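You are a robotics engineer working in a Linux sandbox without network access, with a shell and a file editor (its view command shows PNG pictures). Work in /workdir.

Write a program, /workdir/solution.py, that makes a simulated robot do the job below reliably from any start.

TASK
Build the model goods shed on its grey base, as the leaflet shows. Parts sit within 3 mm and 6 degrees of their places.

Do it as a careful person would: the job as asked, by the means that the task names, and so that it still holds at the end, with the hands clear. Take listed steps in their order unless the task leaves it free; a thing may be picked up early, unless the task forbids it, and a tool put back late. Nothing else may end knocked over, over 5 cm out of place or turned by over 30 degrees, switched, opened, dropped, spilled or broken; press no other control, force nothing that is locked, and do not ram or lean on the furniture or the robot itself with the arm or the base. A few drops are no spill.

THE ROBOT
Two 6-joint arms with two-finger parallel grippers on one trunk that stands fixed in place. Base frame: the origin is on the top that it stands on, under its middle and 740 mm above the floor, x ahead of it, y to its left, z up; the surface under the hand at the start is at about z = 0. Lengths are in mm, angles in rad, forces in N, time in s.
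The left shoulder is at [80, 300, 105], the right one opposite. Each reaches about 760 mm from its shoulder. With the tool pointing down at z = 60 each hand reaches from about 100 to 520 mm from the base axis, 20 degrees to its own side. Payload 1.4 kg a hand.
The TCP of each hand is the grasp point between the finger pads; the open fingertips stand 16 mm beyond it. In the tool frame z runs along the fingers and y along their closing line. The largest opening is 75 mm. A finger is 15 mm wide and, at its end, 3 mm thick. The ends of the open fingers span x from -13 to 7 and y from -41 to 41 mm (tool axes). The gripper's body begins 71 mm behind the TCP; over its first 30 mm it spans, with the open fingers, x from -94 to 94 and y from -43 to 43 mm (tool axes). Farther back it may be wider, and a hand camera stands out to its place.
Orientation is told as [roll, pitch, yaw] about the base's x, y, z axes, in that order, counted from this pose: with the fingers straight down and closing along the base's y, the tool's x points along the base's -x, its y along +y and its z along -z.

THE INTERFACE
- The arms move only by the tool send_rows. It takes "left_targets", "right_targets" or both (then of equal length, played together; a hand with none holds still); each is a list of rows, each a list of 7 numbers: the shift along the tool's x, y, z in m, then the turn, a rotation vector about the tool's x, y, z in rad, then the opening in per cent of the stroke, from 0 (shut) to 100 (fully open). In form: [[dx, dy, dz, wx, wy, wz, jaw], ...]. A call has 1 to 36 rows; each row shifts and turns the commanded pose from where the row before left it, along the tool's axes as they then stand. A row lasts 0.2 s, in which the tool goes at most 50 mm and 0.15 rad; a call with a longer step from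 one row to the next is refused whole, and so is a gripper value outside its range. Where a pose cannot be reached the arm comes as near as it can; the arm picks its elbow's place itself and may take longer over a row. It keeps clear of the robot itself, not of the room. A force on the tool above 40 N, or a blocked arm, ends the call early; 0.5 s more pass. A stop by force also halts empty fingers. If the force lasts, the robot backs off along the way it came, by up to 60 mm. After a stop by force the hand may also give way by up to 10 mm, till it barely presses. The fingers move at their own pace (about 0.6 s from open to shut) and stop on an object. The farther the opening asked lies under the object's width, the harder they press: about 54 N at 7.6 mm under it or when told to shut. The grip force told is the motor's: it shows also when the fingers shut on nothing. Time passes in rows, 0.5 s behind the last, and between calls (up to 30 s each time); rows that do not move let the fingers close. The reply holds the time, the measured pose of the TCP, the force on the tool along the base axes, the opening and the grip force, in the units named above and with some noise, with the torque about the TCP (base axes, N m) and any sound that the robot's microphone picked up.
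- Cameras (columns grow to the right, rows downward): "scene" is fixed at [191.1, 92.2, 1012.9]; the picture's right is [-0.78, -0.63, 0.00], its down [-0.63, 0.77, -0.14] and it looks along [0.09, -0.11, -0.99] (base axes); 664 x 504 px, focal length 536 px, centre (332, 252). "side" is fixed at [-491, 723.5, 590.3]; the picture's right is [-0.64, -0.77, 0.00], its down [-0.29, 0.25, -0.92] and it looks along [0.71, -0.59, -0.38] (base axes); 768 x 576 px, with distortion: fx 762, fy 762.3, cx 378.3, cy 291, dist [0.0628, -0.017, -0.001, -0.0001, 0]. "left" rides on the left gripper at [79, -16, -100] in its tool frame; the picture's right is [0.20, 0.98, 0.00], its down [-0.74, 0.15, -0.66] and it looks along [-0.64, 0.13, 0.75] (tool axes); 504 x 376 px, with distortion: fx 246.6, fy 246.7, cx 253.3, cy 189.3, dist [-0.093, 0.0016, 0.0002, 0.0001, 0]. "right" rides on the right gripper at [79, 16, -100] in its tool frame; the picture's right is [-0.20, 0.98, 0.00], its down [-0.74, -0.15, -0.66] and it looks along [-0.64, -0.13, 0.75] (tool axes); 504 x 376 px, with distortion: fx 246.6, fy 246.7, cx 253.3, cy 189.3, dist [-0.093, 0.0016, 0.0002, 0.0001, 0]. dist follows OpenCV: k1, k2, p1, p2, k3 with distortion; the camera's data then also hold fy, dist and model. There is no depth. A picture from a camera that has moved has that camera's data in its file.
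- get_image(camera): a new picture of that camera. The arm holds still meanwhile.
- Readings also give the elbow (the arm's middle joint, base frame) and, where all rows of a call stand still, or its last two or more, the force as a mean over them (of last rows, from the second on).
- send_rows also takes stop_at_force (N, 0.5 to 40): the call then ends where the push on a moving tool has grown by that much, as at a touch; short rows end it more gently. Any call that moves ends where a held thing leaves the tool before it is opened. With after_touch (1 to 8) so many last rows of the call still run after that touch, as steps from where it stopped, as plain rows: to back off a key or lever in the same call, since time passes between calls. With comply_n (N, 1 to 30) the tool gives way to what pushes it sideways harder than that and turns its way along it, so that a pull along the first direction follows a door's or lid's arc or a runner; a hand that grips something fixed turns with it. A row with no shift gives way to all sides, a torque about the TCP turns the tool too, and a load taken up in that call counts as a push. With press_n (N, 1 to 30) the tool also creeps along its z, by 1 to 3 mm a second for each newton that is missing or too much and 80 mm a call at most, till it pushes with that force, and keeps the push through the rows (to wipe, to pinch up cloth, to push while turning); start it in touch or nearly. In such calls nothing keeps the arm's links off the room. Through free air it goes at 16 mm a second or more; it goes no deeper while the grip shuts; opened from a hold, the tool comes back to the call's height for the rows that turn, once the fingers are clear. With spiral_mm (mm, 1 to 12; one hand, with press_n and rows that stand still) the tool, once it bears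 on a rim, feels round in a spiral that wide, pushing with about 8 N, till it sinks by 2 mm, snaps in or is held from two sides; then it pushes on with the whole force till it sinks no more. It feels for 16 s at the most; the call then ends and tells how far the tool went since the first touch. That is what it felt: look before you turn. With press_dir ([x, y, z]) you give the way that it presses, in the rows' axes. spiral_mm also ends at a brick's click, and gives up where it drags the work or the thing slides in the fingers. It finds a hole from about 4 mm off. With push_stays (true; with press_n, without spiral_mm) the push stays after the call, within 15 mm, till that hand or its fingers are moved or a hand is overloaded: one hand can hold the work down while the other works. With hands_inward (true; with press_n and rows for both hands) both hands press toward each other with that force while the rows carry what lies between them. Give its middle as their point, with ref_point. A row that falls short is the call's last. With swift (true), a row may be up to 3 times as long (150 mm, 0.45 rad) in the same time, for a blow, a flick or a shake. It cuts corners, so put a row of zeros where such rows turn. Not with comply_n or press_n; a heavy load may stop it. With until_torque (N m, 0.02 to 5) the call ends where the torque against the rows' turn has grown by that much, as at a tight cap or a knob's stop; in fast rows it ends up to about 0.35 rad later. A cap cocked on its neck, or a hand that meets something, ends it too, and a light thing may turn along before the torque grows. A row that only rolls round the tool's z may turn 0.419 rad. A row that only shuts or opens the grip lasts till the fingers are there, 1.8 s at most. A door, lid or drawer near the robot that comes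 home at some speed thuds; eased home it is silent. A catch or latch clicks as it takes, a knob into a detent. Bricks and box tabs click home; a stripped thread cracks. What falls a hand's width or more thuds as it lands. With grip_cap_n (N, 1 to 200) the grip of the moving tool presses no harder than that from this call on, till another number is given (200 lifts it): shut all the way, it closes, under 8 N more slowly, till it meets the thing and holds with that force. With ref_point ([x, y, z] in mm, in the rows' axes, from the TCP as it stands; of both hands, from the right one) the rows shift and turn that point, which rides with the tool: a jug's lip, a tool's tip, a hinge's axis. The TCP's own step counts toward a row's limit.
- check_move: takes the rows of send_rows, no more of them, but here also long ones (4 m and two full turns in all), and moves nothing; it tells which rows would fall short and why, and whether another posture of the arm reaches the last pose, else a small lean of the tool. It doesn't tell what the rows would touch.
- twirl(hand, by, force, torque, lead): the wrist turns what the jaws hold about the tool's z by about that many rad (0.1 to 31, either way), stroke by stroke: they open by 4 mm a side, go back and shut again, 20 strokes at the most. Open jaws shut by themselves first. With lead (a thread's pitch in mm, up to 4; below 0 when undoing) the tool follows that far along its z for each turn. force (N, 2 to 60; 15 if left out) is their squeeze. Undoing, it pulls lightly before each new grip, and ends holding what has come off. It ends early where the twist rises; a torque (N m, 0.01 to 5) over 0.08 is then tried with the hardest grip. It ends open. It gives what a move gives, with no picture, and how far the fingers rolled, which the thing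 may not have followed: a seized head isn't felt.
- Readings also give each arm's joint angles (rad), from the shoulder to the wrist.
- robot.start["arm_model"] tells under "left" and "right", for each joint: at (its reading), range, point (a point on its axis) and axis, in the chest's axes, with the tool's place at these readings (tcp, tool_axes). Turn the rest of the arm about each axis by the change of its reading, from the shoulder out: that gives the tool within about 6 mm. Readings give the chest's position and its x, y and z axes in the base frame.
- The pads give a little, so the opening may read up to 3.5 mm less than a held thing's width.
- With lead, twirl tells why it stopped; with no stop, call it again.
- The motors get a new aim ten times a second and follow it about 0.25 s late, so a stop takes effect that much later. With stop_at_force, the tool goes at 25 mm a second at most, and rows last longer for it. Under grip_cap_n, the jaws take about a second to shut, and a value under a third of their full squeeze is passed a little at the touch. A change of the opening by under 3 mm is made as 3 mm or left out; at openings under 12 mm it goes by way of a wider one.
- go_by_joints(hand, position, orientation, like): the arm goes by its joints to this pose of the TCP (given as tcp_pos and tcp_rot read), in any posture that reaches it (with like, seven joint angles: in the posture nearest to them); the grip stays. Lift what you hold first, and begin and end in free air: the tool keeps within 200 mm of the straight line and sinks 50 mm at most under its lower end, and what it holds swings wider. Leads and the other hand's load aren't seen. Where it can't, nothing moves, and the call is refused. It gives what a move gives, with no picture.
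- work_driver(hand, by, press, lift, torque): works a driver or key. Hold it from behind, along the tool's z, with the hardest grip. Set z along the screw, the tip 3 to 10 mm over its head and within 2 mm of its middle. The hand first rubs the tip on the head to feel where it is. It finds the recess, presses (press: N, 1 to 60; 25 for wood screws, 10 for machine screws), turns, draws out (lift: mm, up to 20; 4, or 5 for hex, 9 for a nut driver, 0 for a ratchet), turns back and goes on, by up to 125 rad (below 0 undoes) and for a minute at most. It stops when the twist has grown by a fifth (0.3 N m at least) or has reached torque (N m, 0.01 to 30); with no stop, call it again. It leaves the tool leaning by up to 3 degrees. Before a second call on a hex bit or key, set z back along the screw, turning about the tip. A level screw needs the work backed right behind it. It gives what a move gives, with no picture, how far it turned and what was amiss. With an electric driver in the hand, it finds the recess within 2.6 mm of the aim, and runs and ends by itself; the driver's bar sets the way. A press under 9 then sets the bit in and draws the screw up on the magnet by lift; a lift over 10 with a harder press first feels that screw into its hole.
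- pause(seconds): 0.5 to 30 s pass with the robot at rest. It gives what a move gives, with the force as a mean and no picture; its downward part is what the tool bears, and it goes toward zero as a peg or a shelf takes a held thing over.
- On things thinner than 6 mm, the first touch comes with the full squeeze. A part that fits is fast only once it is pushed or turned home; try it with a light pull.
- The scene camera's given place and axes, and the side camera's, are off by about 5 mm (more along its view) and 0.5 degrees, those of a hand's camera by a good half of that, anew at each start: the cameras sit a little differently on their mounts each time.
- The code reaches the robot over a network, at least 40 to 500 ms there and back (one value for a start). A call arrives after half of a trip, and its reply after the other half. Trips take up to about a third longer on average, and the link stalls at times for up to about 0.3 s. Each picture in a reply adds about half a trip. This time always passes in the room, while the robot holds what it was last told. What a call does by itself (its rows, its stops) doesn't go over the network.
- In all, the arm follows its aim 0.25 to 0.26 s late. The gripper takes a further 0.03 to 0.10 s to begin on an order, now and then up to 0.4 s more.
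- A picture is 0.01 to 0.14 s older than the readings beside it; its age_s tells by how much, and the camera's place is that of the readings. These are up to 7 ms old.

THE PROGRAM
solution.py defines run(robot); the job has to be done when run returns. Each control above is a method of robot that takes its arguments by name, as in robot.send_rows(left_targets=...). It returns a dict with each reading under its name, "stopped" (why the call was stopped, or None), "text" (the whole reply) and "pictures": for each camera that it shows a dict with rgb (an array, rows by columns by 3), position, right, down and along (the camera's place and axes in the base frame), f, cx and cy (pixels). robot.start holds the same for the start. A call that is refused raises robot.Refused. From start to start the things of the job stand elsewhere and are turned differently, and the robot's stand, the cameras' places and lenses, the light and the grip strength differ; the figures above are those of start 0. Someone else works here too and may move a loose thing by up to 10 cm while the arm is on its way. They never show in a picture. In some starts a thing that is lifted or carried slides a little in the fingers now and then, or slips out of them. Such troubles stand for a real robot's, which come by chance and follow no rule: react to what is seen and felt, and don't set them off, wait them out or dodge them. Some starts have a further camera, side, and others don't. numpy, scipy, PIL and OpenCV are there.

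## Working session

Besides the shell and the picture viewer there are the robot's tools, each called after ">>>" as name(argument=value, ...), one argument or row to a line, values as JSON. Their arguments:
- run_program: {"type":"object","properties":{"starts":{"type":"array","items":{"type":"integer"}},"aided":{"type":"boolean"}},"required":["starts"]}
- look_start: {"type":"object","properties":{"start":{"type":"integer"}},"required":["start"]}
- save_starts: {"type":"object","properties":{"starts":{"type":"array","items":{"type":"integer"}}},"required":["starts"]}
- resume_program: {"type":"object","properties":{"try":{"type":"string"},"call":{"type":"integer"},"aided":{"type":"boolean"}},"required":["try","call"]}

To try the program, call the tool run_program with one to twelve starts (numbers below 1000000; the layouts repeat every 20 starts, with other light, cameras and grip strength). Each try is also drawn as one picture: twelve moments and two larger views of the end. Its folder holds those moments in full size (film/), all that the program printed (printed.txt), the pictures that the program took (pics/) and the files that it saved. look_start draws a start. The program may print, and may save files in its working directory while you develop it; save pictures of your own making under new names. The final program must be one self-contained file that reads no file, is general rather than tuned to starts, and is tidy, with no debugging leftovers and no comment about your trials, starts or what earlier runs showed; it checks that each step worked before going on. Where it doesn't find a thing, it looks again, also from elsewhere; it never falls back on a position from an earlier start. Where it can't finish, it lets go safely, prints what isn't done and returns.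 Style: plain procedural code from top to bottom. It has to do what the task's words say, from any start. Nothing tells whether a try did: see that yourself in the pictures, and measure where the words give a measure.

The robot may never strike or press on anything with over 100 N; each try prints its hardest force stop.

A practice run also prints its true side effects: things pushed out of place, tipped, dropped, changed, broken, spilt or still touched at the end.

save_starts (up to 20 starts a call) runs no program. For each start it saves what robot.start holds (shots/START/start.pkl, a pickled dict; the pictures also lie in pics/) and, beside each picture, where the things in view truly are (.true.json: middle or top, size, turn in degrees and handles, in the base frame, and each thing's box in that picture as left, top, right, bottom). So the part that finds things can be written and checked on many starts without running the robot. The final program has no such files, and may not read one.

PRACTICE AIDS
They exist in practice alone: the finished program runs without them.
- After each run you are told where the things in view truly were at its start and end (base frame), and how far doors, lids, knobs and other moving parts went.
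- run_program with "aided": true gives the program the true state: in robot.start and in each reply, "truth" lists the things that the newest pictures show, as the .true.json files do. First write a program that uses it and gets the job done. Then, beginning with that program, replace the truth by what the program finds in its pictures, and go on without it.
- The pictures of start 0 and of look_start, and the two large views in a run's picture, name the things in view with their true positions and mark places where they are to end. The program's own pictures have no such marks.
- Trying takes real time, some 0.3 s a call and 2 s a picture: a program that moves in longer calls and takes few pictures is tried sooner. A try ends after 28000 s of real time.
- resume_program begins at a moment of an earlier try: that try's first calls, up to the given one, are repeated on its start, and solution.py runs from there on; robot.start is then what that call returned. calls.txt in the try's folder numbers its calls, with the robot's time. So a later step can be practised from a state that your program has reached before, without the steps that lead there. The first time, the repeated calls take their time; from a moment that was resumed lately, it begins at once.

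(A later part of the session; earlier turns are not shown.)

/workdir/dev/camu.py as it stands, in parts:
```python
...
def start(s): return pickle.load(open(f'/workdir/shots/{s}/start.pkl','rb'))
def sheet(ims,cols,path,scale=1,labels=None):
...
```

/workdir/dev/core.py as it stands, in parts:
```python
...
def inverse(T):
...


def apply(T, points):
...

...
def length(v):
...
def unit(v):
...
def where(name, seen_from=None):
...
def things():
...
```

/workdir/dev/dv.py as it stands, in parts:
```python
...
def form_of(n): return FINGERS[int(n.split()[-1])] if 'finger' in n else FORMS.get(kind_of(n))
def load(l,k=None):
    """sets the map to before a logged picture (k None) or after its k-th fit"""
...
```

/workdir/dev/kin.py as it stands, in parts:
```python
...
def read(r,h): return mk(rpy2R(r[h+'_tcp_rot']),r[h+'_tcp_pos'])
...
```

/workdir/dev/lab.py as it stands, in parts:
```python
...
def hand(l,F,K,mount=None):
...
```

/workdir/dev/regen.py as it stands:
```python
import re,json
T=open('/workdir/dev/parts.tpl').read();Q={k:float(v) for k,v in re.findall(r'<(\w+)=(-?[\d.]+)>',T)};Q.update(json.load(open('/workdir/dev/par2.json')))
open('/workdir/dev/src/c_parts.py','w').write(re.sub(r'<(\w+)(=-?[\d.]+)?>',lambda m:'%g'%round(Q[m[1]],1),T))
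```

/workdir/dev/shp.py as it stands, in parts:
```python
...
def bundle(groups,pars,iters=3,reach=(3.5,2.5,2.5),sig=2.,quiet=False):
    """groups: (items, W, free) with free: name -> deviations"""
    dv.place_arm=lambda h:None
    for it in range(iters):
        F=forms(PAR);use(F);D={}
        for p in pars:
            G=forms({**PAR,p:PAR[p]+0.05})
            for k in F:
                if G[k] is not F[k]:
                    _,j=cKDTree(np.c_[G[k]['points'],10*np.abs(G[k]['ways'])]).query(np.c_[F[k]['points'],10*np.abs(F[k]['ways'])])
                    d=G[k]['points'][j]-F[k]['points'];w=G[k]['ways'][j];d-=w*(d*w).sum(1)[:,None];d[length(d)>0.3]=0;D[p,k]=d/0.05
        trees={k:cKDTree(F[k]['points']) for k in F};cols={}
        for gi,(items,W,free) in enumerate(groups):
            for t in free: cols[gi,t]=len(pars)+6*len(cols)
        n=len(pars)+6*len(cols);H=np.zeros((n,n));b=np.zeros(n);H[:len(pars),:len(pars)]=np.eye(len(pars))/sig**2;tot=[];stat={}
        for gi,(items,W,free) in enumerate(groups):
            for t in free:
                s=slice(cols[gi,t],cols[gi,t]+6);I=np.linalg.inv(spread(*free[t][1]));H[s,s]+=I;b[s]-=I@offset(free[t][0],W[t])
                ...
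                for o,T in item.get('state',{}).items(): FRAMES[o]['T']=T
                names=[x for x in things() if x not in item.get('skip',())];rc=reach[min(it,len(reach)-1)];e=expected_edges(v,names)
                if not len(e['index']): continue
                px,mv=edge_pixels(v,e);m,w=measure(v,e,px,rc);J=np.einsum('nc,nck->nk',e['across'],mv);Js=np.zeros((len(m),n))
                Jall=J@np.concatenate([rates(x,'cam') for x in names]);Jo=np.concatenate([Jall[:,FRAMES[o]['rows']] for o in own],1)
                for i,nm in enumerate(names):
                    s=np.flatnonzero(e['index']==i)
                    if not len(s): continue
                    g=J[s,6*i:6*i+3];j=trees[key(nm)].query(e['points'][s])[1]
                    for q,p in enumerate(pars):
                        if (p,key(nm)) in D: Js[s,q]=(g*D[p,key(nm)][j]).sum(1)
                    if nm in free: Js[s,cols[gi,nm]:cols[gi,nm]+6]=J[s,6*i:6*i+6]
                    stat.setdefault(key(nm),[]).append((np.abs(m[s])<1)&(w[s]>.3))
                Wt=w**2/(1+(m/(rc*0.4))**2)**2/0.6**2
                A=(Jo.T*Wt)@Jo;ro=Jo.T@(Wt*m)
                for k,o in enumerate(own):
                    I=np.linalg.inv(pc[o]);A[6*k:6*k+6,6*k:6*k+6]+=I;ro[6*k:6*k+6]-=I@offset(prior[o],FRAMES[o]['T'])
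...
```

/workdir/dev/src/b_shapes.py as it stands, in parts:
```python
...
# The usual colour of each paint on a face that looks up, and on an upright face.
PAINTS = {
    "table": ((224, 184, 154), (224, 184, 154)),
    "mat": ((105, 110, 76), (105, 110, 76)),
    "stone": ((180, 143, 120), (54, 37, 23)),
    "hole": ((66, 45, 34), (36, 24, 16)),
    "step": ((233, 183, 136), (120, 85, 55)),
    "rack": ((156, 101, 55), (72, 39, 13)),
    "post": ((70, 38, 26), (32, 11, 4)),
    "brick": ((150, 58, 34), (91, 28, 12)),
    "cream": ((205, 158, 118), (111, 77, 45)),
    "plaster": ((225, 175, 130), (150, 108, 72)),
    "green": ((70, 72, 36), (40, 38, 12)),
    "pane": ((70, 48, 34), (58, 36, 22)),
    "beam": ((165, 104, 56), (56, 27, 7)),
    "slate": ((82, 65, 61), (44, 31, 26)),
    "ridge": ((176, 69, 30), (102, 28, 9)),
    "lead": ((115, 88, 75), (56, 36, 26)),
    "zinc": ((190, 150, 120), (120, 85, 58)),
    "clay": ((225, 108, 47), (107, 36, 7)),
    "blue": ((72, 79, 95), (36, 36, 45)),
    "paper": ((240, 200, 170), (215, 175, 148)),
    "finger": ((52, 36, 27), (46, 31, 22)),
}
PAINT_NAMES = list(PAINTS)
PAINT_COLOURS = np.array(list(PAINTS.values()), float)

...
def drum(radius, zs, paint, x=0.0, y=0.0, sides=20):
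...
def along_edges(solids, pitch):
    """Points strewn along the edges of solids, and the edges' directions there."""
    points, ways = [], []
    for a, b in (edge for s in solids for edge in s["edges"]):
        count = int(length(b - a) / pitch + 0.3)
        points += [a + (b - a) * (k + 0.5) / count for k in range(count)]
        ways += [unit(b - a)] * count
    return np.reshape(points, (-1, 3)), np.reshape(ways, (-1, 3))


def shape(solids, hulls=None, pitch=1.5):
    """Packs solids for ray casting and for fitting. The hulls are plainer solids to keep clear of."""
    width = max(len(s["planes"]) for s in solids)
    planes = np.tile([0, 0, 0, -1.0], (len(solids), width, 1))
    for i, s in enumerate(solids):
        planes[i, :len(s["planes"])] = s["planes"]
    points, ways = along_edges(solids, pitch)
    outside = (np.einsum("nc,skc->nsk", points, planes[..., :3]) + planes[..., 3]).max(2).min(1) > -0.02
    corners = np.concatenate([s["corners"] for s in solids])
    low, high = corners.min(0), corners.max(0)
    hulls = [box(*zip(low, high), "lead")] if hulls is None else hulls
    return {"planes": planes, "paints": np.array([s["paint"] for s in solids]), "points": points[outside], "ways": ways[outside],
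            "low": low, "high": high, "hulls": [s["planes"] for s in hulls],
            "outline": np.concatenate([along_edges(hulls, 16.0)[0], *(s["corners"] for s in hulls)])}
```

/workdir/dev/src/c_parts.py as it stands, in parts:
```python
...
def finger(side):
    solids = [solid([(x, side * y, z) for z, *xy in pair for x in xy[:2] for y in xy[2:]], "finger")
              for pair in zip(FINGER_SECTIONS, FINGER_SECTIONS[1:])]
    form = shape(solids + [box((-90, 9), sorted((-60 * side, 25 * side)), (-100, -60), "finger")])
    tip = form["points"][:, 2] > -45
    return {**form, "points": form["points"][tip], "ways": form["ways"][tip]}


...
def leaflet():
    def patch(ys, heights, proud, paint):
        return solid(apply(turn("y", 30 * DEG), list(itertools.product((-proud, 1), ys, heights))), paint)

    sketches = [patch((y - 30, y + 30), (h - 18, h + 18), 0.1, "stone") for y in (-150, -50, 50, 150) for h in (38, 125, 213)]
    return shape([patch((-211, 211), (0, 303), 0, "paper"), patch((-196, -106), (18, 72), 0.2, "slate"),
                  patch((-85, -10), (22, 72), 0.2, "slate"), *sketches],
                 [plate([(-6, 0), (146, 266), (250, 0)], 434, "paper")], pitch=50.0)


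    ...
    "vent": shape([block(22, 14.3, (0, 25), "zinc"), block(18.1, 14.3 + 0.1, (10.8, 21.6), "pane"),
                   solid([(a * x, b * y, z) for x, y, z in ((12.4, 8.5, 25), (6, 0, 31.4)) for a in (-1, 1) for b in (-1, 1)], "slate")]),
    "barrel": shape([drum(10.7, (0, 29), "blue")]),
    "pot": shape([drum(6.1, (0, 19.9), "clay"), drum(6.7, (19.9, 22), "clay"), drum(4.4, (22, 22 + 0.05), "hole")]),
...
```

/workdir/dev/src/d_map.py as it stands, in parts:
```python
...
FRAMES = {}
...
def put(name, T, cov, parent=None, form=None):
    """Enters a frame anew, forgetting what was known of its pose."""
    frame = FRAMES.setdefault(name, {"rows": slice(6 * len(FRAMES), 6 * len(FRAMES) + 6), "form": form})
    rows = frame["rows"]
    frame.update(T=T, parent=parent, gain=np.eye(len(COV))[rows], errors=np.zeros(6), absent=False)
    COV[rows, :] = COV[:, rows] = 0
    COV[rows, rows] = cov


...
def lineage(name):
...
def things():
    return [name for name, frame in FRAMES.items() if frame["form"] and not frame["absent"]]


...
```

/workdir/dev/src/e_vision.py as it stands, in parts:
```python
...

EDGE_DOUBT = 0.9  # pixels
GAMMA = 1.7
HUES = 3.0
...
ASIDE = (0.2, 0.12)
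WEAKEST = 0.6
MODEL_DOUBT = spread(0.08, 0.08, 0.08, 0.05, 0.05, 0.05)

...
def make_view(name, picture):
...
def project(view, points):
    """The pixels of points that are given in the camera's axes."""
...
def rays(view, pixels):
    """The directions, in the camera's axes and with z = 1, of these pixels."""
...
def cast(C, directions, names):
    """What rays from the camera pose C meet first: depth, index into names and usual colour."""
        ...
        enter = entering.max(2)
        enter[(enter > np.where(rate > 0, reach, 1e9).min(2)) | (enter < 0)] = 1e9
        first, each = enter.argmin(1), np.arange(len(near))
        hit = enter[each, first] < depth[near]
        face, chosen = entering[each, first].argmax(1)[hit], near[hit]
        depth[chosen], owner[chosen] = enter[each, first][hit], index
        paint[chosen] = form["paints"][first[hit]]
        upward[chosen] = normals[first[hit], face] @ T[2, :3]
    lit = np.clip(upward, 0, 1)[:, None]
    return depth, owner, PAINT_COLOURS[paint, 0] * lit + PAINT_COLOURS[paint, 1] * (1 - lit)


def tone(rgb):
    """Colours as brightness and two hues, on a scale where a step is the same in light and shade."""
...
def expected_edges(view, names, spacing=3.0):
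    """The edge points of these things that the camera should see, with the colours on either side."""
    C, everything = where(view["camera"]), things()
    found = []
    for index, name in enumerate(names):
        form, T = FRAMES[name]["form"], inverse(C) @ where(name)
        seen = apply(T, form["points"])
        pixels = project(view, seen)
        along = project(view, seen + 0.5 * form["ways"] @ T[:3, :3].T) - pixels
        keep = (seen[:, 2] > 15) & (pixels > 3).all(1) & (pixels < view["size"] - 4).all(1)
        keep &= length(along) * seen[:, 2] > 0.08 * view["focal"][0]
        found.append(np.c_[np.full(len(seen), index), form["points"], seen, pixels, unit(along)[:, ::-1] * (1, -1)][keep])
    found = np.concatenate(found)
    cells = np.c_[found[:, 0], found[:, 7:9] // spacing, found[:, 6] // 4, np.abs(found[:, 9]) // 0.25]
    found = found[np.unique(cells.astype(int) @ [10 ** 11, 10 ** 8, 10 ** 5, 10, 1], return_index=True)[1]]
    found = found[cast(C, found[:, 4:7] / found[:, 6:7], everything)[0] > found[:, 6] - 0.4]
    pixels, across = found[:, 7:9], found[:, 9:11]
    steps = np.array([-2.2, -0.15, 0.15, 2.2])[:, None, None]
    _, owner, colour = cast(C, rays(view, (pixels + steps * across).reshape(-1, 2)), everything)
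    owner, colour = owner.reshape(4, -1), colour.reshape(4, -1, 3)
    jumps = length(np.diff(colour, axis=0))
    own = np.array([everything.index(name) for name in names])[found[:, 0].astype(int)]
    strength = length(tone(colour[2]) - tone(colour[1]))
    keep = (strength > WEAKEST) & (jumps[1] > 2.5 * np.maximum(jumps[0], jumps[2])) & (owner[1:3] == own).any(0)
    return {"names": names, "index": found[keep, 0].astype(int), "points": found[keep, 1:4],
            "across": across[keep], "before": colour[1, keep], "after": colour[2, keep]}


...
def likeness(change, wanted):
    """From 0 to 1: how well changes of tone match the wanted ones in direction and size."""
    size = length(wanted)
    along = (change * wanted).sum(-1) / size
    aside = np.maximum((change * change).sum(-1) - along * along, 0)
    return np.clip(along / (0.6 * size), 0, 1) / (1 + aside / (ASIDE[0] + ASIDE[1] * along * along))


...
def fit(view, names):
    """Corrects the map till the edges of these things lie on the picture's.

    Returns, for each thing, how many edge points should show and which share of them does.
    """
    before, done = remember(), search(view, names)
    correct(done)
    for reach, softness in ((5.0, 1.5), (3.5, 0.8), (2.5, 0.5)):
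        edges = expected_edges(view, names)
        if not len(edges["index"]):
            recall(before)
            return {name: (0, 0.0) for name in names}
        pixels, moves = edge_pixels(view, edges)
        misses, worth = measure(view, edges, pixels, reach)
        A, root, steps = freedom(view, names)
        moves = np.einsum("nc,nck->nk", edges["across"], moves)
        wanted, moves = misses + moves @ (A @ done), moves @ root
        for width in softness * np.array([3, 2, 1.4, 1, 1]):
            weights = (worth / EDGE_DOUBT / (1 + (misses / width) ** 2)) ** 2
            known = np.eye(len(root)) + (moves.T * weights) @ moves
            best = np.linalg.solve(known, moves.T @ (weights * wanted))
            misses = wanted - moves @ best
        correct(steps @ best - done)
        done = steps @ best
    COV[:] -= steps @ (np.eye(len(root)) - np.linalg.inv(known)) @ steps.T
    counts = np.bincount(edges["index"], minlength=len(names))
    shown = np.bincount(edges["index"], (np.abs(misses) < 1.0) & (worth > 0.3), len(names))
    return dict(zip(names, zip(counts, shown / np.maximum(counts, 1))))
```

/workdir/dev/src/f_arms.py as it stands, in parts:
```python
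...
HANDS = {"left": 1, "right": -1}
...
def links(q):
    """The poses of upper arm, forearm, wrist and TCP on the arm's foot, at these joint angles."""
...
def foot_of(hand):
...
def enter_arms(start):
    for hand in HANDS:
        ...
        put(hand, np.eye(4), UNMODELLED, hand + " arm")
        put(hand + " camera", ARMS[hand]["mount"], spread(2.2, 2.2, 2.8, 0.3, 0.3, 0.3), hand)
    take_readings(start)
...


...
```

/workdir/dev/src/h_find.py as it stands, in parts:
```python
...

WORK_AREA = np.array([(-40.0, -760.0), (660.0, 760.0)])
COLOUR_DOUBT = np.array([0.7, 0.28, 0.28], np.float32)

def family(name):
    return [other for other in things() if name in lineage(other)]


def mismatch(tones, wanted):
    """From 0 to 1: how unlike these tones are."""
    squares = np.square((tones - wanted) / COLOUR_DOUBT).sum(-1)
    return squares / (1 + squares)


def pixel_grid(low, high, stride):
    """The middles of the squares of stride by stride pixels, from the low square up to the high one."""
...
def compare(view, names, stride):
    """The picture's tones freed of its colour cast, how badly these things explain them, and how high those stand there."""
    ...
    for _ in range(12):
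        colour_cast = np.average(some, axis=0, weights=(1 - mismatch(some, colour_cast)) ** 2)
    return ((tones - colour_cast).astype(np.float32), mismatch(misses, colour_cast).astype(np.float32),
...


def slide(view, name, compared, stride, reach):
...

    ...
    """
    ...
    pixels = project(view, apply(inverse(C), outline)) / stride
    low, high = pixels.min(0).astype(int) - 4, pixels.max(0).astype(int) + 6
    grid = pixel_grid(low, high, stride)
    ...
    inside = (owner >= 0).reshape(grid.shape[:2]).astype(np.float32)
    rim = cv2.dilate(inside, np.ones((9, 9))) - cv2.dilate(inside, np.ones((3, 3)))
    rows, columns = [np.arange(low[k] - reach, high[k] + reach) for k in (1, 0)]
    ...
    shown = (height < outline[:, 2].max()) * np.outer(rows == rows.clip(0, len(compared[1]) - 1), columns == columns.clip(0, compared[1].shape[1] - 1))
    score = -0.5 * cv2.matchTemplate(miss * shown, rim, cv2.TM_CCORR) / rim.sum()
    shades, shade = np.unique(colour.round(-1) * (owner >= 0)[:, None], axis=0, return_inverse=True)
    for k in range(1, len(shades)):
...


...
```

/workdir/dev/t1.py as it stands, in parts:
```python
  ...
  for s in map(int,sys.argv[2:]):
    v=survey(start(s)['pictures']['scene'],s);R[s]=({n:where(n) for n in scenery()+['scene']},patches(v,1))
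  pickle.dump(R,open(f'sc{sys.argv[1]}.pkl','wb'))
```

```bash
cd /workdir/dev; cat > t3.py <<'E'
from shp import *
R={**pickle.load(open('sca.pkl','rb')),**pickle.load(open('scb.pkl','rb'))}
rows={}
for s,(W,ps) in R.items():
    lg=lambda c:np.log(c+25)
    t=[p for p in ps if p[1]=='table'][0][6];m=max([p for p in ps if p[1]=='mat'],key=lambda p:p[5])[6];st=max([p for p in ps if p[1]=='stone' and p[0]=='base'],key=lambda p:p[5])[6]
    g=(lg(t)-lg(PAINT_COLOURS[0,0])+lg(m)-lg(PAINT_COLOURS[1,0]))/2
    print(s,t,m,st.round(),g,end=' | ' if s%2==0 else '\n')
    for p in ps:
        if 'finger' in p[0]: continue
        k=(p[1]+('*' if p[0]=='leaflet' else ''),'top' if p[2][2]>.95 else 'side' if p[2][2]<.1 else 'slope');rows.setdefault(k,[]).append((lg(p[6])-g,p[5]))
for k in sorted(rows):
    y=np.array([r[0] for r in rows[k]]);m=np.median(y,0);d=y-m;mad=lambda x:1.48*np.median(np.abs(x))
    print(k,len(y),(np.exp(m)-25).round().astype(int),f'L{mad(d.mean(1)):.2f} c{mad(d[:,0]-d[:,1]):.2f},{mad(d[:,2]-d[:,1]):.2f}',PAINTS[k[0].strip('*')])
E
python t3.py
```

```text
0 [208. 175. 152.] [ 96. 103.  75.] [151. 127. 109.] [-0.07 -0.05 -0.01] | 1 [155. 134. 116.] [70. 79. 57.] [111.  96.  83.] [-0.32 -0.27 -0.22]
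2 [202. 177. 153.] [ 95. 105.  77.] [145. 126. 108.] [-0.09 -0.04  0.  ] | 3 [207. 191. 172.] [ 98. 115.  89.] [147. 135. 121.] [-0.06  0.03  0.11]
4 [218. 188. 162.] [101. 110.  80.] [153. 132. 113.] [-0.03  0.01  0.04] | 5 [232. 200. 171.] [110. 121.  87.] [169. 145. 124.] [0.03 0.08 0.1 ]
6 [200. 172. 149.] [ 97. 104.  77.] [148. 127. 109.] [-0.08 -0.05 -0.01] | 7 [198. 169. 143.] [ 94. 102.  72.] [145. 123. 103.] [-0.1  -0.07 -0.05]
8 [225. 195. 168.] [106. 117.  84.] [165. 142. 121.] [0.01 0.05 0.08] | 9 [219. 192. 171.] [101. 112.  86.] [156. 136. 121.] [-0.03  0.03  0.09]
10 [232. 197. 172.] [113. 123.  91.] [172. 146. 127.] [0.05 0.08 0.12] | 11 [220. 187. 160.] [104. 113.  81.] [160. 135. 114.] [-0.01  0.02  0.04]
12 [207. 184. 162.] [102. 118.  87.] [150. 134. 116.] [-0.05  0.03  0.07] | 13 [218. 187. 159.] [102. 111.  80.] [158. 135. 114.] [-0.02  0.01  0.03]
14 [243. 220. 199.] [118. 136. 106.] [180. 163. 148.] [0.08 0.17 0.24] | 15 [225. 201. 177.] [105. 120.  90.] [166. 148. 131.] [0.   0.07 0.13]
16 [228. 185. 155.] [111. 114.  81.] [173. 141. 117.] [0.03 0.02 0.03] | 17 [251. 207. 174.] [117. 123.  87.] [184. 151. 127.] [0.1 0.1 0.1]
18 [216. 176. 147.] [102. 105.  73.] [158. 128. 106.] [-0.03 -0.04 -0.04] | 19 [220. 187. 161.] [102. 111.  79.] [160. 136. 116.] [-0.02  0.01  0.03]
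('beam', 'side') 6 [38 15 -1] L0.20 c0.08,0.11 ((165, 104, 56), (56, 27, 7))
('beam', 'slope') 19 [139  88  40] L0.06 c0.02,0.04 ((165, 104, 56), (56, 27, 7))
('blue', 'top') 19 [ 78  86 102] L0.02 c0.01,0.01 ((72, 79, 95), (36, 36, 45))
('brick', 'side') 128 [94 27 11] L0.13 c0.04,0.05 ((150, 58, 34), (91, 28, 12))
('cream', 'side') 20 [149 111  73] L0.05 c0.01,0.01 ((205, 158, 118), (111, 77, 45))
('cream', 'slope') 106 [200 153 114] L0.12 c0.02,0.02 ((205, 158, 118), (111, 77, 45))
('cream', 'top') 132 [205 161 121] L0.05 c0.01,0.01 ((205, 158, 118), (111, 77, 45))
('green', 'side') 9 [46 43 14] L0.05 c0.06,0.01 ((70, 72, 36), (40, 38, 12))
('hole', 'top') 31 [84 65 48] L0.04 c0.01,0.02 ((66, 45, 34), (36, 24, 16))
('lead', 'side') 16 [59 40 30] L0.07 c0.02,0.02 ((115, 88, 75), (56, 36, 26))
('lead', 'top') 20 [91 73 63] L0.07 c0.01,0.01 ((115, 88, 75), (56, 36, 26))
('mat', 'top') 20 [106 110  77] L0.01 c0.00,0.00 ((105, 110, 76), (105, 110, 76))
('pane', 'side') 32 [86 56 37] L0.20 c0.05,0.04 ((70, 48, 34), (58, 36, 22))
('paper*', 'slope') 20 [202 166 139] L0.02 c0.00,0.00 ((240, 200, 170), (215, 175, 148))
('post', 'side') 145 [44 16  5] L0.14 c0.04,0.05 ((70, 38, 26), (32, 11, 4))
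('post', 'top') 84 [107  72  52] L0.05 c0.02,0.02 ((70, 38, 26), (32, 11, 4))
('rack', 'side') 8 [68 37  7] L0.08 c0.01,0.03 ((156, 101, 55), (72, 39, 13))
('rack', 'top') 40 [149  99  51] L0.01 c0.01,0.01 ((156, 101, 55), (72, 39, 13))
('ridge', 'side') 1 [78 17  1] L0.00 c0.00,0.00 ((176, 69, 30), (102, 28, 9))
('ridge', 'slope') 2 [163  69  32] L0.00 c0.01,0.01 ((176, 69, 30), (102, 28, 9))
('ridge', 'top') 19 [164  69  33] L0.05 c0.01,0.02 ((176, 69, 30), (102, 28, 9))
('slate', 'slope') 83 [74 61 56] L0.11 c0.02,0.02 ((82, 65, 61), (44, 31, 26))
('slate*', 'slope') 20 [70 49 37] L0.04 c0.01,0.01 ((82, 65, 61), (44, 31, 26))
('step', 'top') 20 [214 169 124] L0.02 c0.00,0.00 ((233, 183, 136), (120, 85, 55))
('stone', 'side') 8 [54 37 19] L0.10 c0.03,0.02 ((180, 143, 120), (54, 37, 23))
('stone', 'top') 20 [163 133 110] L0.01 c0.00,0.01 ((180, 143, 120), (54, 37, 23))
('stone*', 'slope') 20 [132 101  79] L0.02 c0.00,0.00 ((180, 143, 120), (54, 37, 23))
('table', 'top') 20 [223 184 153] L0.01 c0.00,0.00 ((224, 184, 154), (224, 184, 154))
('zinc', 'side') 8 [98 79 54] L0.27 c0.02,0.05 ((190, 150, 120), (120, 85, 58))
```

```bash
cd /workdir/dev; python - <<'E'
s=open('src/b_shapes.py').read()
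a=s.index('PAINTS = {');b=s.index('PAINT_NAMES')
s=s[:a]+'''PAINTS = {
    "table": ((224, 184, 154), (224, 184, 154)),
    "mat": ((105, 110, 76), (105, 110, 76)),
    "stone": ((170, 137, 114), (54, 37, 22)),
    "hole": ((76, 56, 42), (36, 24, 16)),
    "step": ((222, 175, 129), (120, 85, 55)),
    "rack": ((152, 100, 53), (71, 38, 11)),
    "post": ((76, 44, 29), (34, 12, 4)),
    "brick": ((150, 58, 34), (92, 28, 12)),
    "cream": ((203, 157, 118), (122, 87, 53)),
    "green": ((70, 72, 36), (40, 38, 12)),
    "pane": ((90, 62, 44), (62, 39, 24)),
    "beam": ((148, 93, 46), (52, 24, 5)),
    "slate": ((75, 61, 56), (44, 31, 26)),
    "ridge": ((169, 69, 32), (98, 26, 8)),
    "lead": ((102, 79, 68), (58, 39, 29)),
    "zinc": ((190, 150, 120), (112, 83, 56)),
    "clay": ((195, 92, 40), (107, 36, 7)),
    "blue": ((75, 83, 99), (36, 36, 45)),
    "paper": ((202, 166, 139), (202, 166, 139)),
    "print": ((132, 101, 79), (132, 101, 79)),
    "ink": ((70, 49, 37), (70, 49, 37)),
    "finger": ((52, 36, 27), (46, 31, 22)),
}
'''+s[b:]
open('src/b_shapes.py','w').write(s)
s=open('parts.tpl').read().replace('0.1, "stone") for y in','0.1, "print") for y in').replace('0.2, "slate")','0.2, "ink")');open('parts.tpl','w').write(s)
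s=open('src/e_vision.py').read().replace('lit = np.clip(upward, 0, 1)[:, None]','lit = np.clip(upward * 2, 0, 2).round()[:, None] / 2');open('src/e_vision.py','w').write(s)
s=open('src/h_find.py').read().replace('colour.round(-1) *','colour *').replace("cv2.dilate(inside, np.ones((9, 9))) - cv2.dilate(inside, np.ones((3, 3)))","cv2.dilate(inside, np.ones((11, 11))) - cv2.dilate(inside, np.ones((5, 5)))").replace("astype(int) - 4,","astype(int) - 5,").replace("astype(int) + 6","astype(int) + 7");open('src/h_find.py','w').write(s)
E
python regen.py; export OMP_NUM_THREADS=1; (python t1.py a 0 1 2 3 4 5 6 7 8 9 > a.txt &  python t1.py b 10 11 12 13 14 15 16 17 18 19 > b.txt; wait); cat a.txt b.txt | sed 's/\[[^]]*\] | leaflet/leaflet/'
```

```text
0 leaflet -0.03/0.00 [145  12] 0 | chimney 0.23/-0.00 [600 211] -34 | barrel 0.59/0.00 [473 103] 7 | vent 0.32/0.21 [252 -87] 42 | pot 0.02/0.01 [ 321 -182] 0
1 leaflet -0.02/0.00 [165   0] 0 | chimney 0.42/0.00 [491  29] -5 | barrel 0.55/0.00 [ 409 -166] 10 | vent 0.27/0.15 [430  -7] -7 | pot 0.04/0.00 [ 225 -143] -13
2 leaflet 0.01/0.00 [163   2] 0 | chimney 0.28/0.00 [98 81] -44 | barrel 0.58/0.00 [407  92] 3 | vent 0.49/0.28 [-56   0] 90 | pot 0.11/0.01 [462  84] 10
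3 leaflet -0.02/0.00 [154 -62] 2 | chimney 0.42/0.00 [444  14] -18 | barrel 0.56/0.05 [ 462 -168] -10 | vent 0.37/0.25 [455 125] 39 | pot 0.00/0.00 [ 198 -188] -3
4 leaflet 0.08/-0.02 [ 147 -104] 0 | chimney 0.40/0.00 [451 -63] 18 | barrel 0.56/0.00 [ 184 -161] 3 | vent 0.35/0.17 [150 -89] 45 | pot 0.05/0.02 [ 609 -401] -13
5 leaflet -0.03/0.00 [166   0] 0 | chimney 0.40/0.00 [ 430 -175] -34 | barrel 0.11/0.00 [ 438 -441] -13 | vent 0.27/0.16 [ 343 -177] -65 | pot 0.01/0.00 [ 599 -375] -13
6 leaflet -0.01/0.00 [123  10] 0 | chimney 0.38/0.00 [ 229 -134] 40 | barrel 0.42/0.00 [196  -5] -3 | vent 0.33/0.00 [125 -75] -77 | pot 0.04/0.00 [ 353 -263] -10
7 leaflet 0.05/0.00 [137 -77] 2 | chimney 0.32/0.00 [219 149] -37 | barrel 0.54/0.00 [ 207 -163] 10 | vent 0.40/0.35 [-52 -20] 74 | pot 0.07/0.00 [ 409 -137] -7
8 leaflet -0.01/0.00 [161   9] 0 | chimney 0.40/0.00 [479  37] -40 | barrel 0.49/0.03 [ 203 -276] 0 | vent 0.07/0.07 [309 309] 29 | pot 0.01/0.01 [196 -23] -13
9 leaflet -0.04/0.00 [145 -20] 0 | chimney 0.41/0.06 [445  82] -40 | barrel 0.58/0.00 [497  58] 13 | vent 0.27/0.24 [ 427 -131] -51 | pot 0.00/0.00 [547 345] 0
10 leaflet -0.00/0.00 [147  25] 0 | chimney 0.40/0.00 [ 125 -173] 24 | barrel 0.54/0.00 [125  -8] 0 | vent 0.34/0.34 [143 -51] 84 | pot 0.07/0.00 [387 103] -13
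11 leaflet -0.03/-0.04 [144 -45] 5 | chimney 0.32/0.00 [537 181] 5 | barrel 0.41/0.05 [ 154 -331] -3 | vent 0.22/0.13 [404  16] -61 | pot 0.03/0.00 [462 200] -13
12 leaflet -0.08/-0.10 [268 107] 5 | chimney 0.29/0.02 [ 451 -229] 18 | barrel 0.50/0.00 [ 406 -627] -13 | vent 0.21/0.00 [ 467 -173] 67 | pot 0.03/0.00 [ 400 -509] 0
13 leaflet -0.09/-0.09 [268 114] 2 | chimney 0.37/0.00 [406  29] -5 | barrel 0.47/0.00 [164 -96] -13 | vent 0.40/0.11 [37 75] -45 | pot 0.06/0.00 [165  77] -10
14 leaflet 0.00/0.00 [160   3] 0 | chimney 0.33/0.00 [161 -94] 34 | barrel 0.57/0.00 [ 217 -149] 13 | vent 0.30/0.00 [463 196] -87 | pot 0.10/0.00 [ 324 -301] -13
15 leaflet 0.00/0.00 [165  -3] 0 | chimney 0.45/0.00 [264 -59] -5 | barrel 0.59/0.06 [256  92] -10 | vent 0.37/0.19 [202 -29] -67 | pot 0.17/0.00 [491  99] 0
16 leaflet -0.04/0.00 [166   5] 0 | chimney 0.16/0.00 [144 -26] 24 | barrel 0.47/0.00 [  98 -104] 0 | vent 0.34/0.29 [-73  17] -13 | pot 0.01/0.00 [293 153] -13
17 leaflet 0.01/0.00 [165   0] 0 | chimney 0.33/0.00 [434 -73] -15 | barrel 0.55/0.00 [484  33] -10 | vent 0.32/0.00 [ 225 -122] -61 | pot 0.06/0.00 [  99 -141] -13
18 leaflet -0.05/0.00 [164  -2] 0 | chimney 0.33/0.07 [506 -76] -15 | barrel 0.56/0.00 [509  64] -13 | vent 0.25/0.22 [-47 -18] 7 | pot 0.01/0.00 [458 115] -10
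19 leaflet -0.05/0.00 [162  -2] 0 | chimney 0.38/0.00 [493 -51] 40 | barrel 0.48/0.00 [204 -70] 0 | vent 0.26/0.18 [ 441 -115] 90 | pot 0.03/0.03 [483 224] -13
```

```bash
cd /workdir/dev; cat > t2.py <<'E'
from shp import *
R={**pickle.load(open('sca.pkl','rb')),**pickle.load(open('scb.pkl','rb'))};ims=[]
for s,n in ((0,'pot'),(1,'pot'),(3,'pot'),(15,'pot'),(16,'pot'),(16,'chimney'),(11,'vent'),(12,'vent')):
    W=R[s][0];FRAMES.clear();COV[:]=0
    for k,T in W.items(): put(k,T,np.zeros((6,6)),form=form_of(k))
    v=make_view('scene',start(s)['pictures']['scene']);c=project(v,where(n,'scene')[None,:3,3])[0].astype(int)
    tones,miss,h=compare(v,[x for x in things() if x!=n],1);g=pixel_grid(c-14,c+14,1);col=cast(where('scene'),rays(v,g.reshape(-1,2)),things())[2].reshape(28,28,3)
    sl=np.s_[c[1]-14:c[1]+14,c[0]-14:c[0]+14];a=np.clip(np.exp(tones[sl]@np.linalg.inv(TONE_AXES))-25,0,255)
    ims.append(cv2.resize(np.vstack([a,col,255*miss[sl][...,None]*np.ones(3),255*mismatch(tones[sl],tone(col))[...,None]*np.ones(3)]).astype(np.uint8),None,fx=7,fy=7,interpolation=0))
sheet(ims,8,'/workdir/v/a.png')
E
python t2.py
```

```text
(no output)
```

View /workdir/v/a.png

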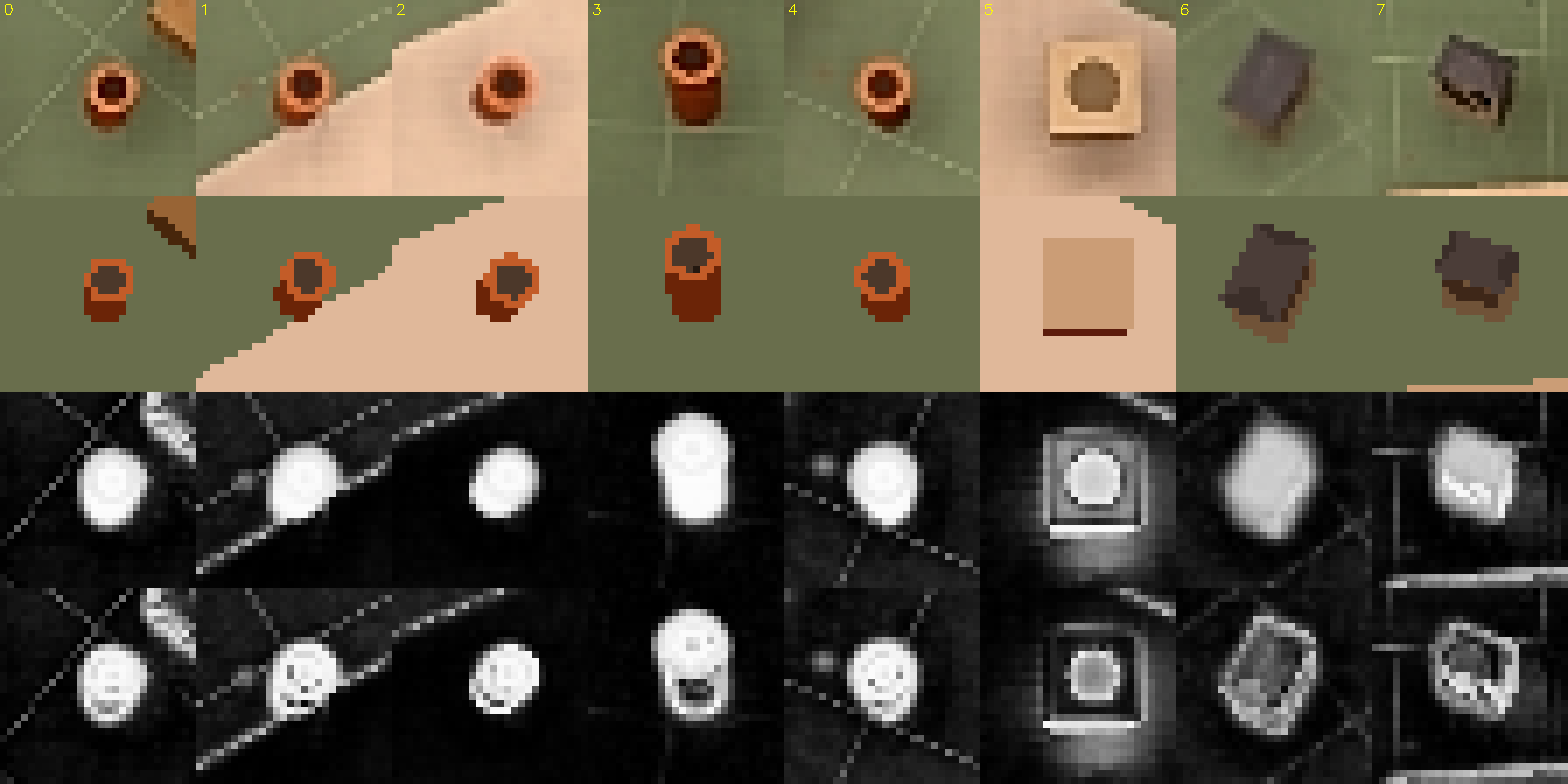

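```bash
cd /workdir/dev; python - <<'E'
s=open('src/b_shapes.py').read()
s=s.replace('''    "clay": ((195''','''    "lid": ((88, 72, 68), (60, 46, 42)),
    "flue": ((128, 90, 56), (90, 60, 35)),
    "soot": ((72, 38, 24), (40, 22, 12)),
    "clay": ((195''').replace('(112, 83, 56)','(120, 89, 62)')
open('src/b_shapes.py','w').write(s)
s=open('parts.tpl').read().replace('''for b in (-1, 1)], "slate")]),
    "barrel"''','''for b in (-1, 1)], "lid")]),
    "barrel"''').replace('<oz> + 0.05), "hole")','<oz> + 0.05), "soot")').replace('''(<h1>, <h2=43>), "cream")]),''','''(<h1>, <h2=43>), "cream"),
                      drum(<hr=6.4>, (<h2>, <h2> + 0.05), "flue")]),''');open('parts.tpl','w').write(s)
s=open('src/h_find.py').read()
s=s.replace('''    """From 0 to 1: how unlike these tones are."""
    squares = np.square((tones - wanted) / COLOUR_DOUBT).sum(-1)
    return squares / (1 + squares)''','''    """From 0 to about 2: how unlike these tones are."""
    return 0.5 * np.log1p(np.square((tones - wanted) / COLOUR_DOUBT).sum(-1))''').replace("(1 - mismatch(some, colour_cast)) ** 2","np.exp(-4 * mismatch(some, colour_cast))")
s=s.replace('score = -0.5 * cv2','score = -(name != "leaflet") * 0.7 * cv2').replace("(-40.0, -760.0)","(0.0, -760.0)")
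open('src/h_find.py','w').write(s)
E
python regen.py; export OMP_NUM_THREADS=1; (python t1.py a 0 1 2 3 4 5 6 7 8 9 > a.txt &  python t1.py b 10 11 12 13 14 15 16 17 18 19 > b.txt; wait); cat a.txt b.txt | sed 's/\[[^]]*\] | leaflet/leaflet/'
```

```text
0 leaflet 0.10/0.00 [145  12] 0 | chimney 0.54/0.00 [600 212] -37 | barrel 1.00/0.00 [474 103] -7 | vent 0.40/0.25 [251 -89] 55 | pot 0.43/0.00 [ 319 -182] -13
1 leaflet 0.08/0.00 [165   0] 0 | chimney 0.81/0.00 [491  29] -5 | barrel 0.95/0.00 [ 409 -166] -10 | vent 0.40/0.19 [431  -7] -10 | pot 0.42/0.00 [ 225 -142] -3
2 leaflet 0.08/0.00 [163   2] 0 | chimney 0.39/0.00 [99 81] -40 | barrel 0.97/0.00 [407  92] 3 | vent 0.35/0.00 [452 228] -42 | pot 0.70/0.00 [461  84] 10
3 leaflet 0.09/0.00 [154 -62] 2 | chimney 0.78/0.00 [445  13] -18 | barrel 0.98/0.00 [ 461 -169] -13 | vent 0.46/0.00 [454 125] 45 | pot 0.25/0.08 [ 198 -186] -10
4 leaflet 0.13/0.06 [ 147 -104] 0 | chimney 0.75/0.00 [450 -64] 21 | barrel 1.03/0.00 [ 183 -162] -13 | vent 0.51/0.30 [151 -89] 51 | pot 0.50/0.00 [ 347 -225] 13
5 leaflet 0.07/0.00 [166   0] 0 | chimney 0.81/0.00 [ 431 -175] -30 | barrel 0.28/-1.00 [ 439 -442] -3 | vent 0.37/0.22 [ 343 -175] -58 | pot 0.32/0.00 [ 301 -390] -10
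6 leaflet 0.12/0.00 [119   3] 0 | chimney 0.58/0.00 [ 228 -135] 40 | barrel 0.76/0.00 [197  -5] -13 | vent 0.44/0.18 [125 -76] -77 | pot 0.49/0.00 [ 353 -263] 3
7 leaflet 0.13/0.04 [136 -75] 2 | chimney 0.61/0.00 [219 150] -37 | barrel 0.99/0.00 [ 206 -164] 0 | vent 0.56/0.00 [556 242] -71 | pot 0.64/0.00 [ 409 -138] -13
8 leaflet 0.07/0.00 [161   9] 0 | chimney 0.88/0.00 [480  37] -40 | barrel 0.99/0.00 [ 204 -276] -13 | vent 0.18/0.17 [450 346] 10 | pot 0.32/0.00 [197 -23] -10
9 leaflet 0.11/0.00 [145 -23] 0 | chimney 0.69/0.00 [446  82] -44 | barrel 1.00/0.00 [497  58] 0 | vent 0.35/0.26 [ 426 -131] -45 | pot 0.13/0.00 [195 -97] -13
10 leaflet 0.11/0.00 [141  31] 2 | chimney 0.80/0.00 [ 124 -173] 24 | barrel 0.96/0.00 [125  -8] -13 | vent 0.45/0.00 [143 -51] 84 | pot 0.57/0.00 [389 103] -3
11 leaflet 0.10/0.00 [144 -45] 5 | chimney 0.66/0.00 [538 181] 5 | barrel 0.72/0.36 [ 153 -330] -13 | vent 0.32/0.19 [404  17] -61 | pot 0.47/0.00 [462 200] -13
12 leaflet 0.10/0.00 [148   4] 0 | chimney 0.80/0.00 [ 453 -229] 15 | barrel 0.98/0.00 [ 407 -627] 10 | vent 0.34/0.00 [ 467 -172] 67 | pot 0.44/0.00 [ 400 -509] -13
13 leaflet 0.09/0.00 [163   0] 0 | chimney 0.73/0.00 [405  29] -11 | barrel 0.87/0.00 [164 -97] 3 | vent 0.52/0.20 [37 76] -51 | pot 0.47/0.00 [165  77] 10
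14 leaflet 0.09/0.00 [167   1] 0 | chimney 0.68/0.00 [161 -94] 34 | barrel 1.05/0.00 [ 217 -149] 13 | vent 0.42/0.00 [464 196] 90 | pot 0.68/0.00 [ 325 -302] -13
15 leaflet 0.07/0.00 [165  -3] 0 | chimney 0.83/0.00 [264 -58] -5 | barrel 1.04/0.00 [256  93] 10 | vent 0.58/0.26 [203 -29] -67 | pot 0.87/0.00 [492  98] -3
16 leaflet 0.07/0.00 [164   0] 0 | chimney 0.28/0.00 [145 -26] 21 | barrel 0.88/0.16 [  99 -103] -13 | vent 0.44/0.00 [454 -43] -90 | pot 0.37/0.00 [293 154] -13
17 leaflet 0.08/0.00 [165   0] 0 | chimney 0.77/0.00 [434 -72] -15 | barrel 1.00/0.00 [485  33] 10 | vent 0.47/0.00 [ 225 -122] -55 | pot 0.52/0.00 [  99 -141] -3
18 leaflet 0.07/0.00 [164  -2] 0 | chimney 0.73/0.00 [506 -77] -18 | barrel 0.98/0.06 [509  63] 0 | vent 0.35/0.19 [ 456 -118] 39 | pot 0.30/0.02 [457 114] 0
19 leaflet 0.07/0.00 [162  -2] 0 | chimney 0.80/0.00 [494 -51] 40 | barrel 0.90/0.26 [204 -71] -13 | vent 0.38/0.25 [ 441 -115] 90 | pot 0.63/0.01 [483 225] 10
```

```bash
cd /workdir/dev; python - <<'E'
s=open('src/b_shapes.py').read()
s=s.replace('''    """Points strewn along the edges of solids, and the edges' directions there."""
    points, ways = [], []
    for a, b in (edge for s in solids for edge in s["edges"]):
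        count = int(length(b - a) / pitch + 0.3)
        points += [a + (b - a) * (k + 0.5) / count for k in range(count)]
        ways += [unit(b - a)] * count
    return np.reshape(points, (-1, 3)), np.reshape(ways, (-1, 3))
''','''    """Points strewn along the edges of solids, each with its edge's direction and number."""
    strewn = []
    for number, (a, b) in enumerate(edge for s in solids for edge in s["edges"]):
        count = int(length(b - a) / pitch + 0.3)
        strewn += [(*(a + (b - a) * (k + 0.5) / count), *unit(b - a), number) for k in range(count)]
    return np.reshape(strewn, (-1, 7))
''')
s=s.replace('''    points, ways = along_edges(solids, pitch)
    outside = (np.einsum("nc,skc->nsk", points, planes''','''    strewn = along_edges(solids, pitch)
    outside = (np.einsum("nc,skc->nsk", strewn[:, :3], planes''').replace('''"points": points[outside], "ways": ways[outside],''','''"strewn": strewn[outside],''').replace("along_edges(hulls, 16.0)[0]","along_edges(hulls, 16.0)[:, :3]")
open('src/b_shapes.py','w').write(s)
s=open('parts.tpl').read().replace('''    tip = form["points"][:, 2] > -45
    return {**form, "points": form["points"][tip], "ways": form["ways"][tip]}''','''    return {**form, "strewn": form["strewn"][form["strewn"][:, 2] > -45]}''');open('parts.tpl','w').write(s)
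s=open('shp.py').read().replace("['points']","['strewn'][:,:3]").replace("['ways']","['strewn'][:,3:6]").replace("e['strewn'][:,:3]","e['points']");open('shp.py','w').write(s)
s=open('src/e_vision.py').read()
s=s.replace('''        form, T = FRAMES[name]["form"], inverse(C) @ where(name)
        seen = apply(T, form["points"])''','''        strewn, T = FRAMES[name]["form"]["strewn"], inverse(C) @ where(name)
        seen = apply(T, strewn[:, :3])''').replace('form["ways"] @','strewn[:, 3:6] @').replace('''form["points"], seen, pixels, unit(along)[:, ::-1] * (1, -1)][keep])''','''strewn[:, :3], seen, pixels, unit(along)[:, ::-1] * (1, -1), strewn[:, 6]][keep])''')
s=s.replace('''    return {"names": names, "index": found[keep, 0].astype(int), "points": found[keep, 1:4],
''','''    _, line, crowd = np.unique(found[keep, 0] * 1e4 + found[keep, 11], return_inverse=True, return_counts=True)
    return {"names": names, "index": found[keep, 0].astype(int), "points": found[keep, 1:4],
            "doubt": np.sqrt(POINT_DOUBT ** 2 + crowd[line] * LINE_DOUBT ** 2),
''').replace("EDGE_DOUBT = 0.9  # pixels","POINT_DOUBT, LINE_DOUBT = 0.55, 0.2  # pixels").replace("worth / EDGE_DOUBT /",'worth / edges["doubt"] /')
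a=s.index('GAMMA = 1.7');b=s.index('MODEL_DOUBT =')
s=s[:a]+'''TONE_AXES = np.array([[0.58, 0.58, 0.58], [2.13, -2.13, 0], [1.23, 1.23, -2.46]], np.float32).T
GAMMA = 1.7  # on this scale of brightness a blurred edge is steepest where it truly lies
'''+s[b:]
s=s.replace("WEAKEST","0.6").replace("ASIDE[0] + ASIDE[1]","0.2 + 0.12")
open('src/e_vision.py','w').write(s)

s=open('src/f_arms.py').read()
s=s.replace('''        put(hand + " camera",''','''        put(hand + " grip", np.eye(4), np.zeros((6, 6)), hand)
        put(hand + " camera",''')
open('src/f_arms.py','w').write(s)

s=open('src/d_map.py').read()
s=s.replace('errors=np.zeros(6), absent=False)','errors=np.zeros(6), absent=False, sure=False)')
s=s.replace('''    return [name for name, frame in FRAMES.items() if frame["form"] and not frame["absent"]]
''','''    return [name for name, frame in FRAMES.items() if frame["form"] and not any(FRAMES[other]["absent"] for other in lineage(name))]


def family(name):
    """A thing and all that stands on it."""
    return [other for other in things() if name in lineage(other)]


def scenery():
    """The things that do not ride on a hand."""
    return [name for name in things() if not set(lineage(name)) & set(HANDS)]


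def kind_of(name):
    return name.rstrip(" 0123456789")
''')
open('src/d_map.py','w').write(s)
s=open('src/h_find.py').read().replace('''def family(name):
    return [other for other in things() if name in lineage(other)]


''','');open('src/h_find.py','w').write(s)
E
python regen.py; python - <<'E'
import sys;sys.path.insert(0,'/workdir/dev')
from dv import *
for q in ([1.9,-.45,1.75,1.3,0,0],[1.9,-.1,1.4,1.3,0,0],[1.9,-0.2,1.5,1.2,0,0],[2.1,-0.15,1.45,1.3,0,0]):
    print([ (foot_of('left')@T)[:3,3].round() for T in links(np.array(q))])
E
```

```text
[array([ 54., 319., 105.]), array([ 91., 210., 343.]), array([  7., 455., 403.]), array([ -8., 500., 237.])]
[array([ 54., 319., 105.]), array([ 62., 294., 368.]), array([-21., 538., 428.]), array([-37., 584., 262.])]
[array([ 54., 319., 105.]), array([ 70., 269., 364.]), array([-15., 519., 428.]), array([-36., 580., 268.])]
[array([ 50., 317., 105.]), array([ 70., 283., 366.]), array([-61., 506., 426.]), array([-85., 548., 261.])]
```

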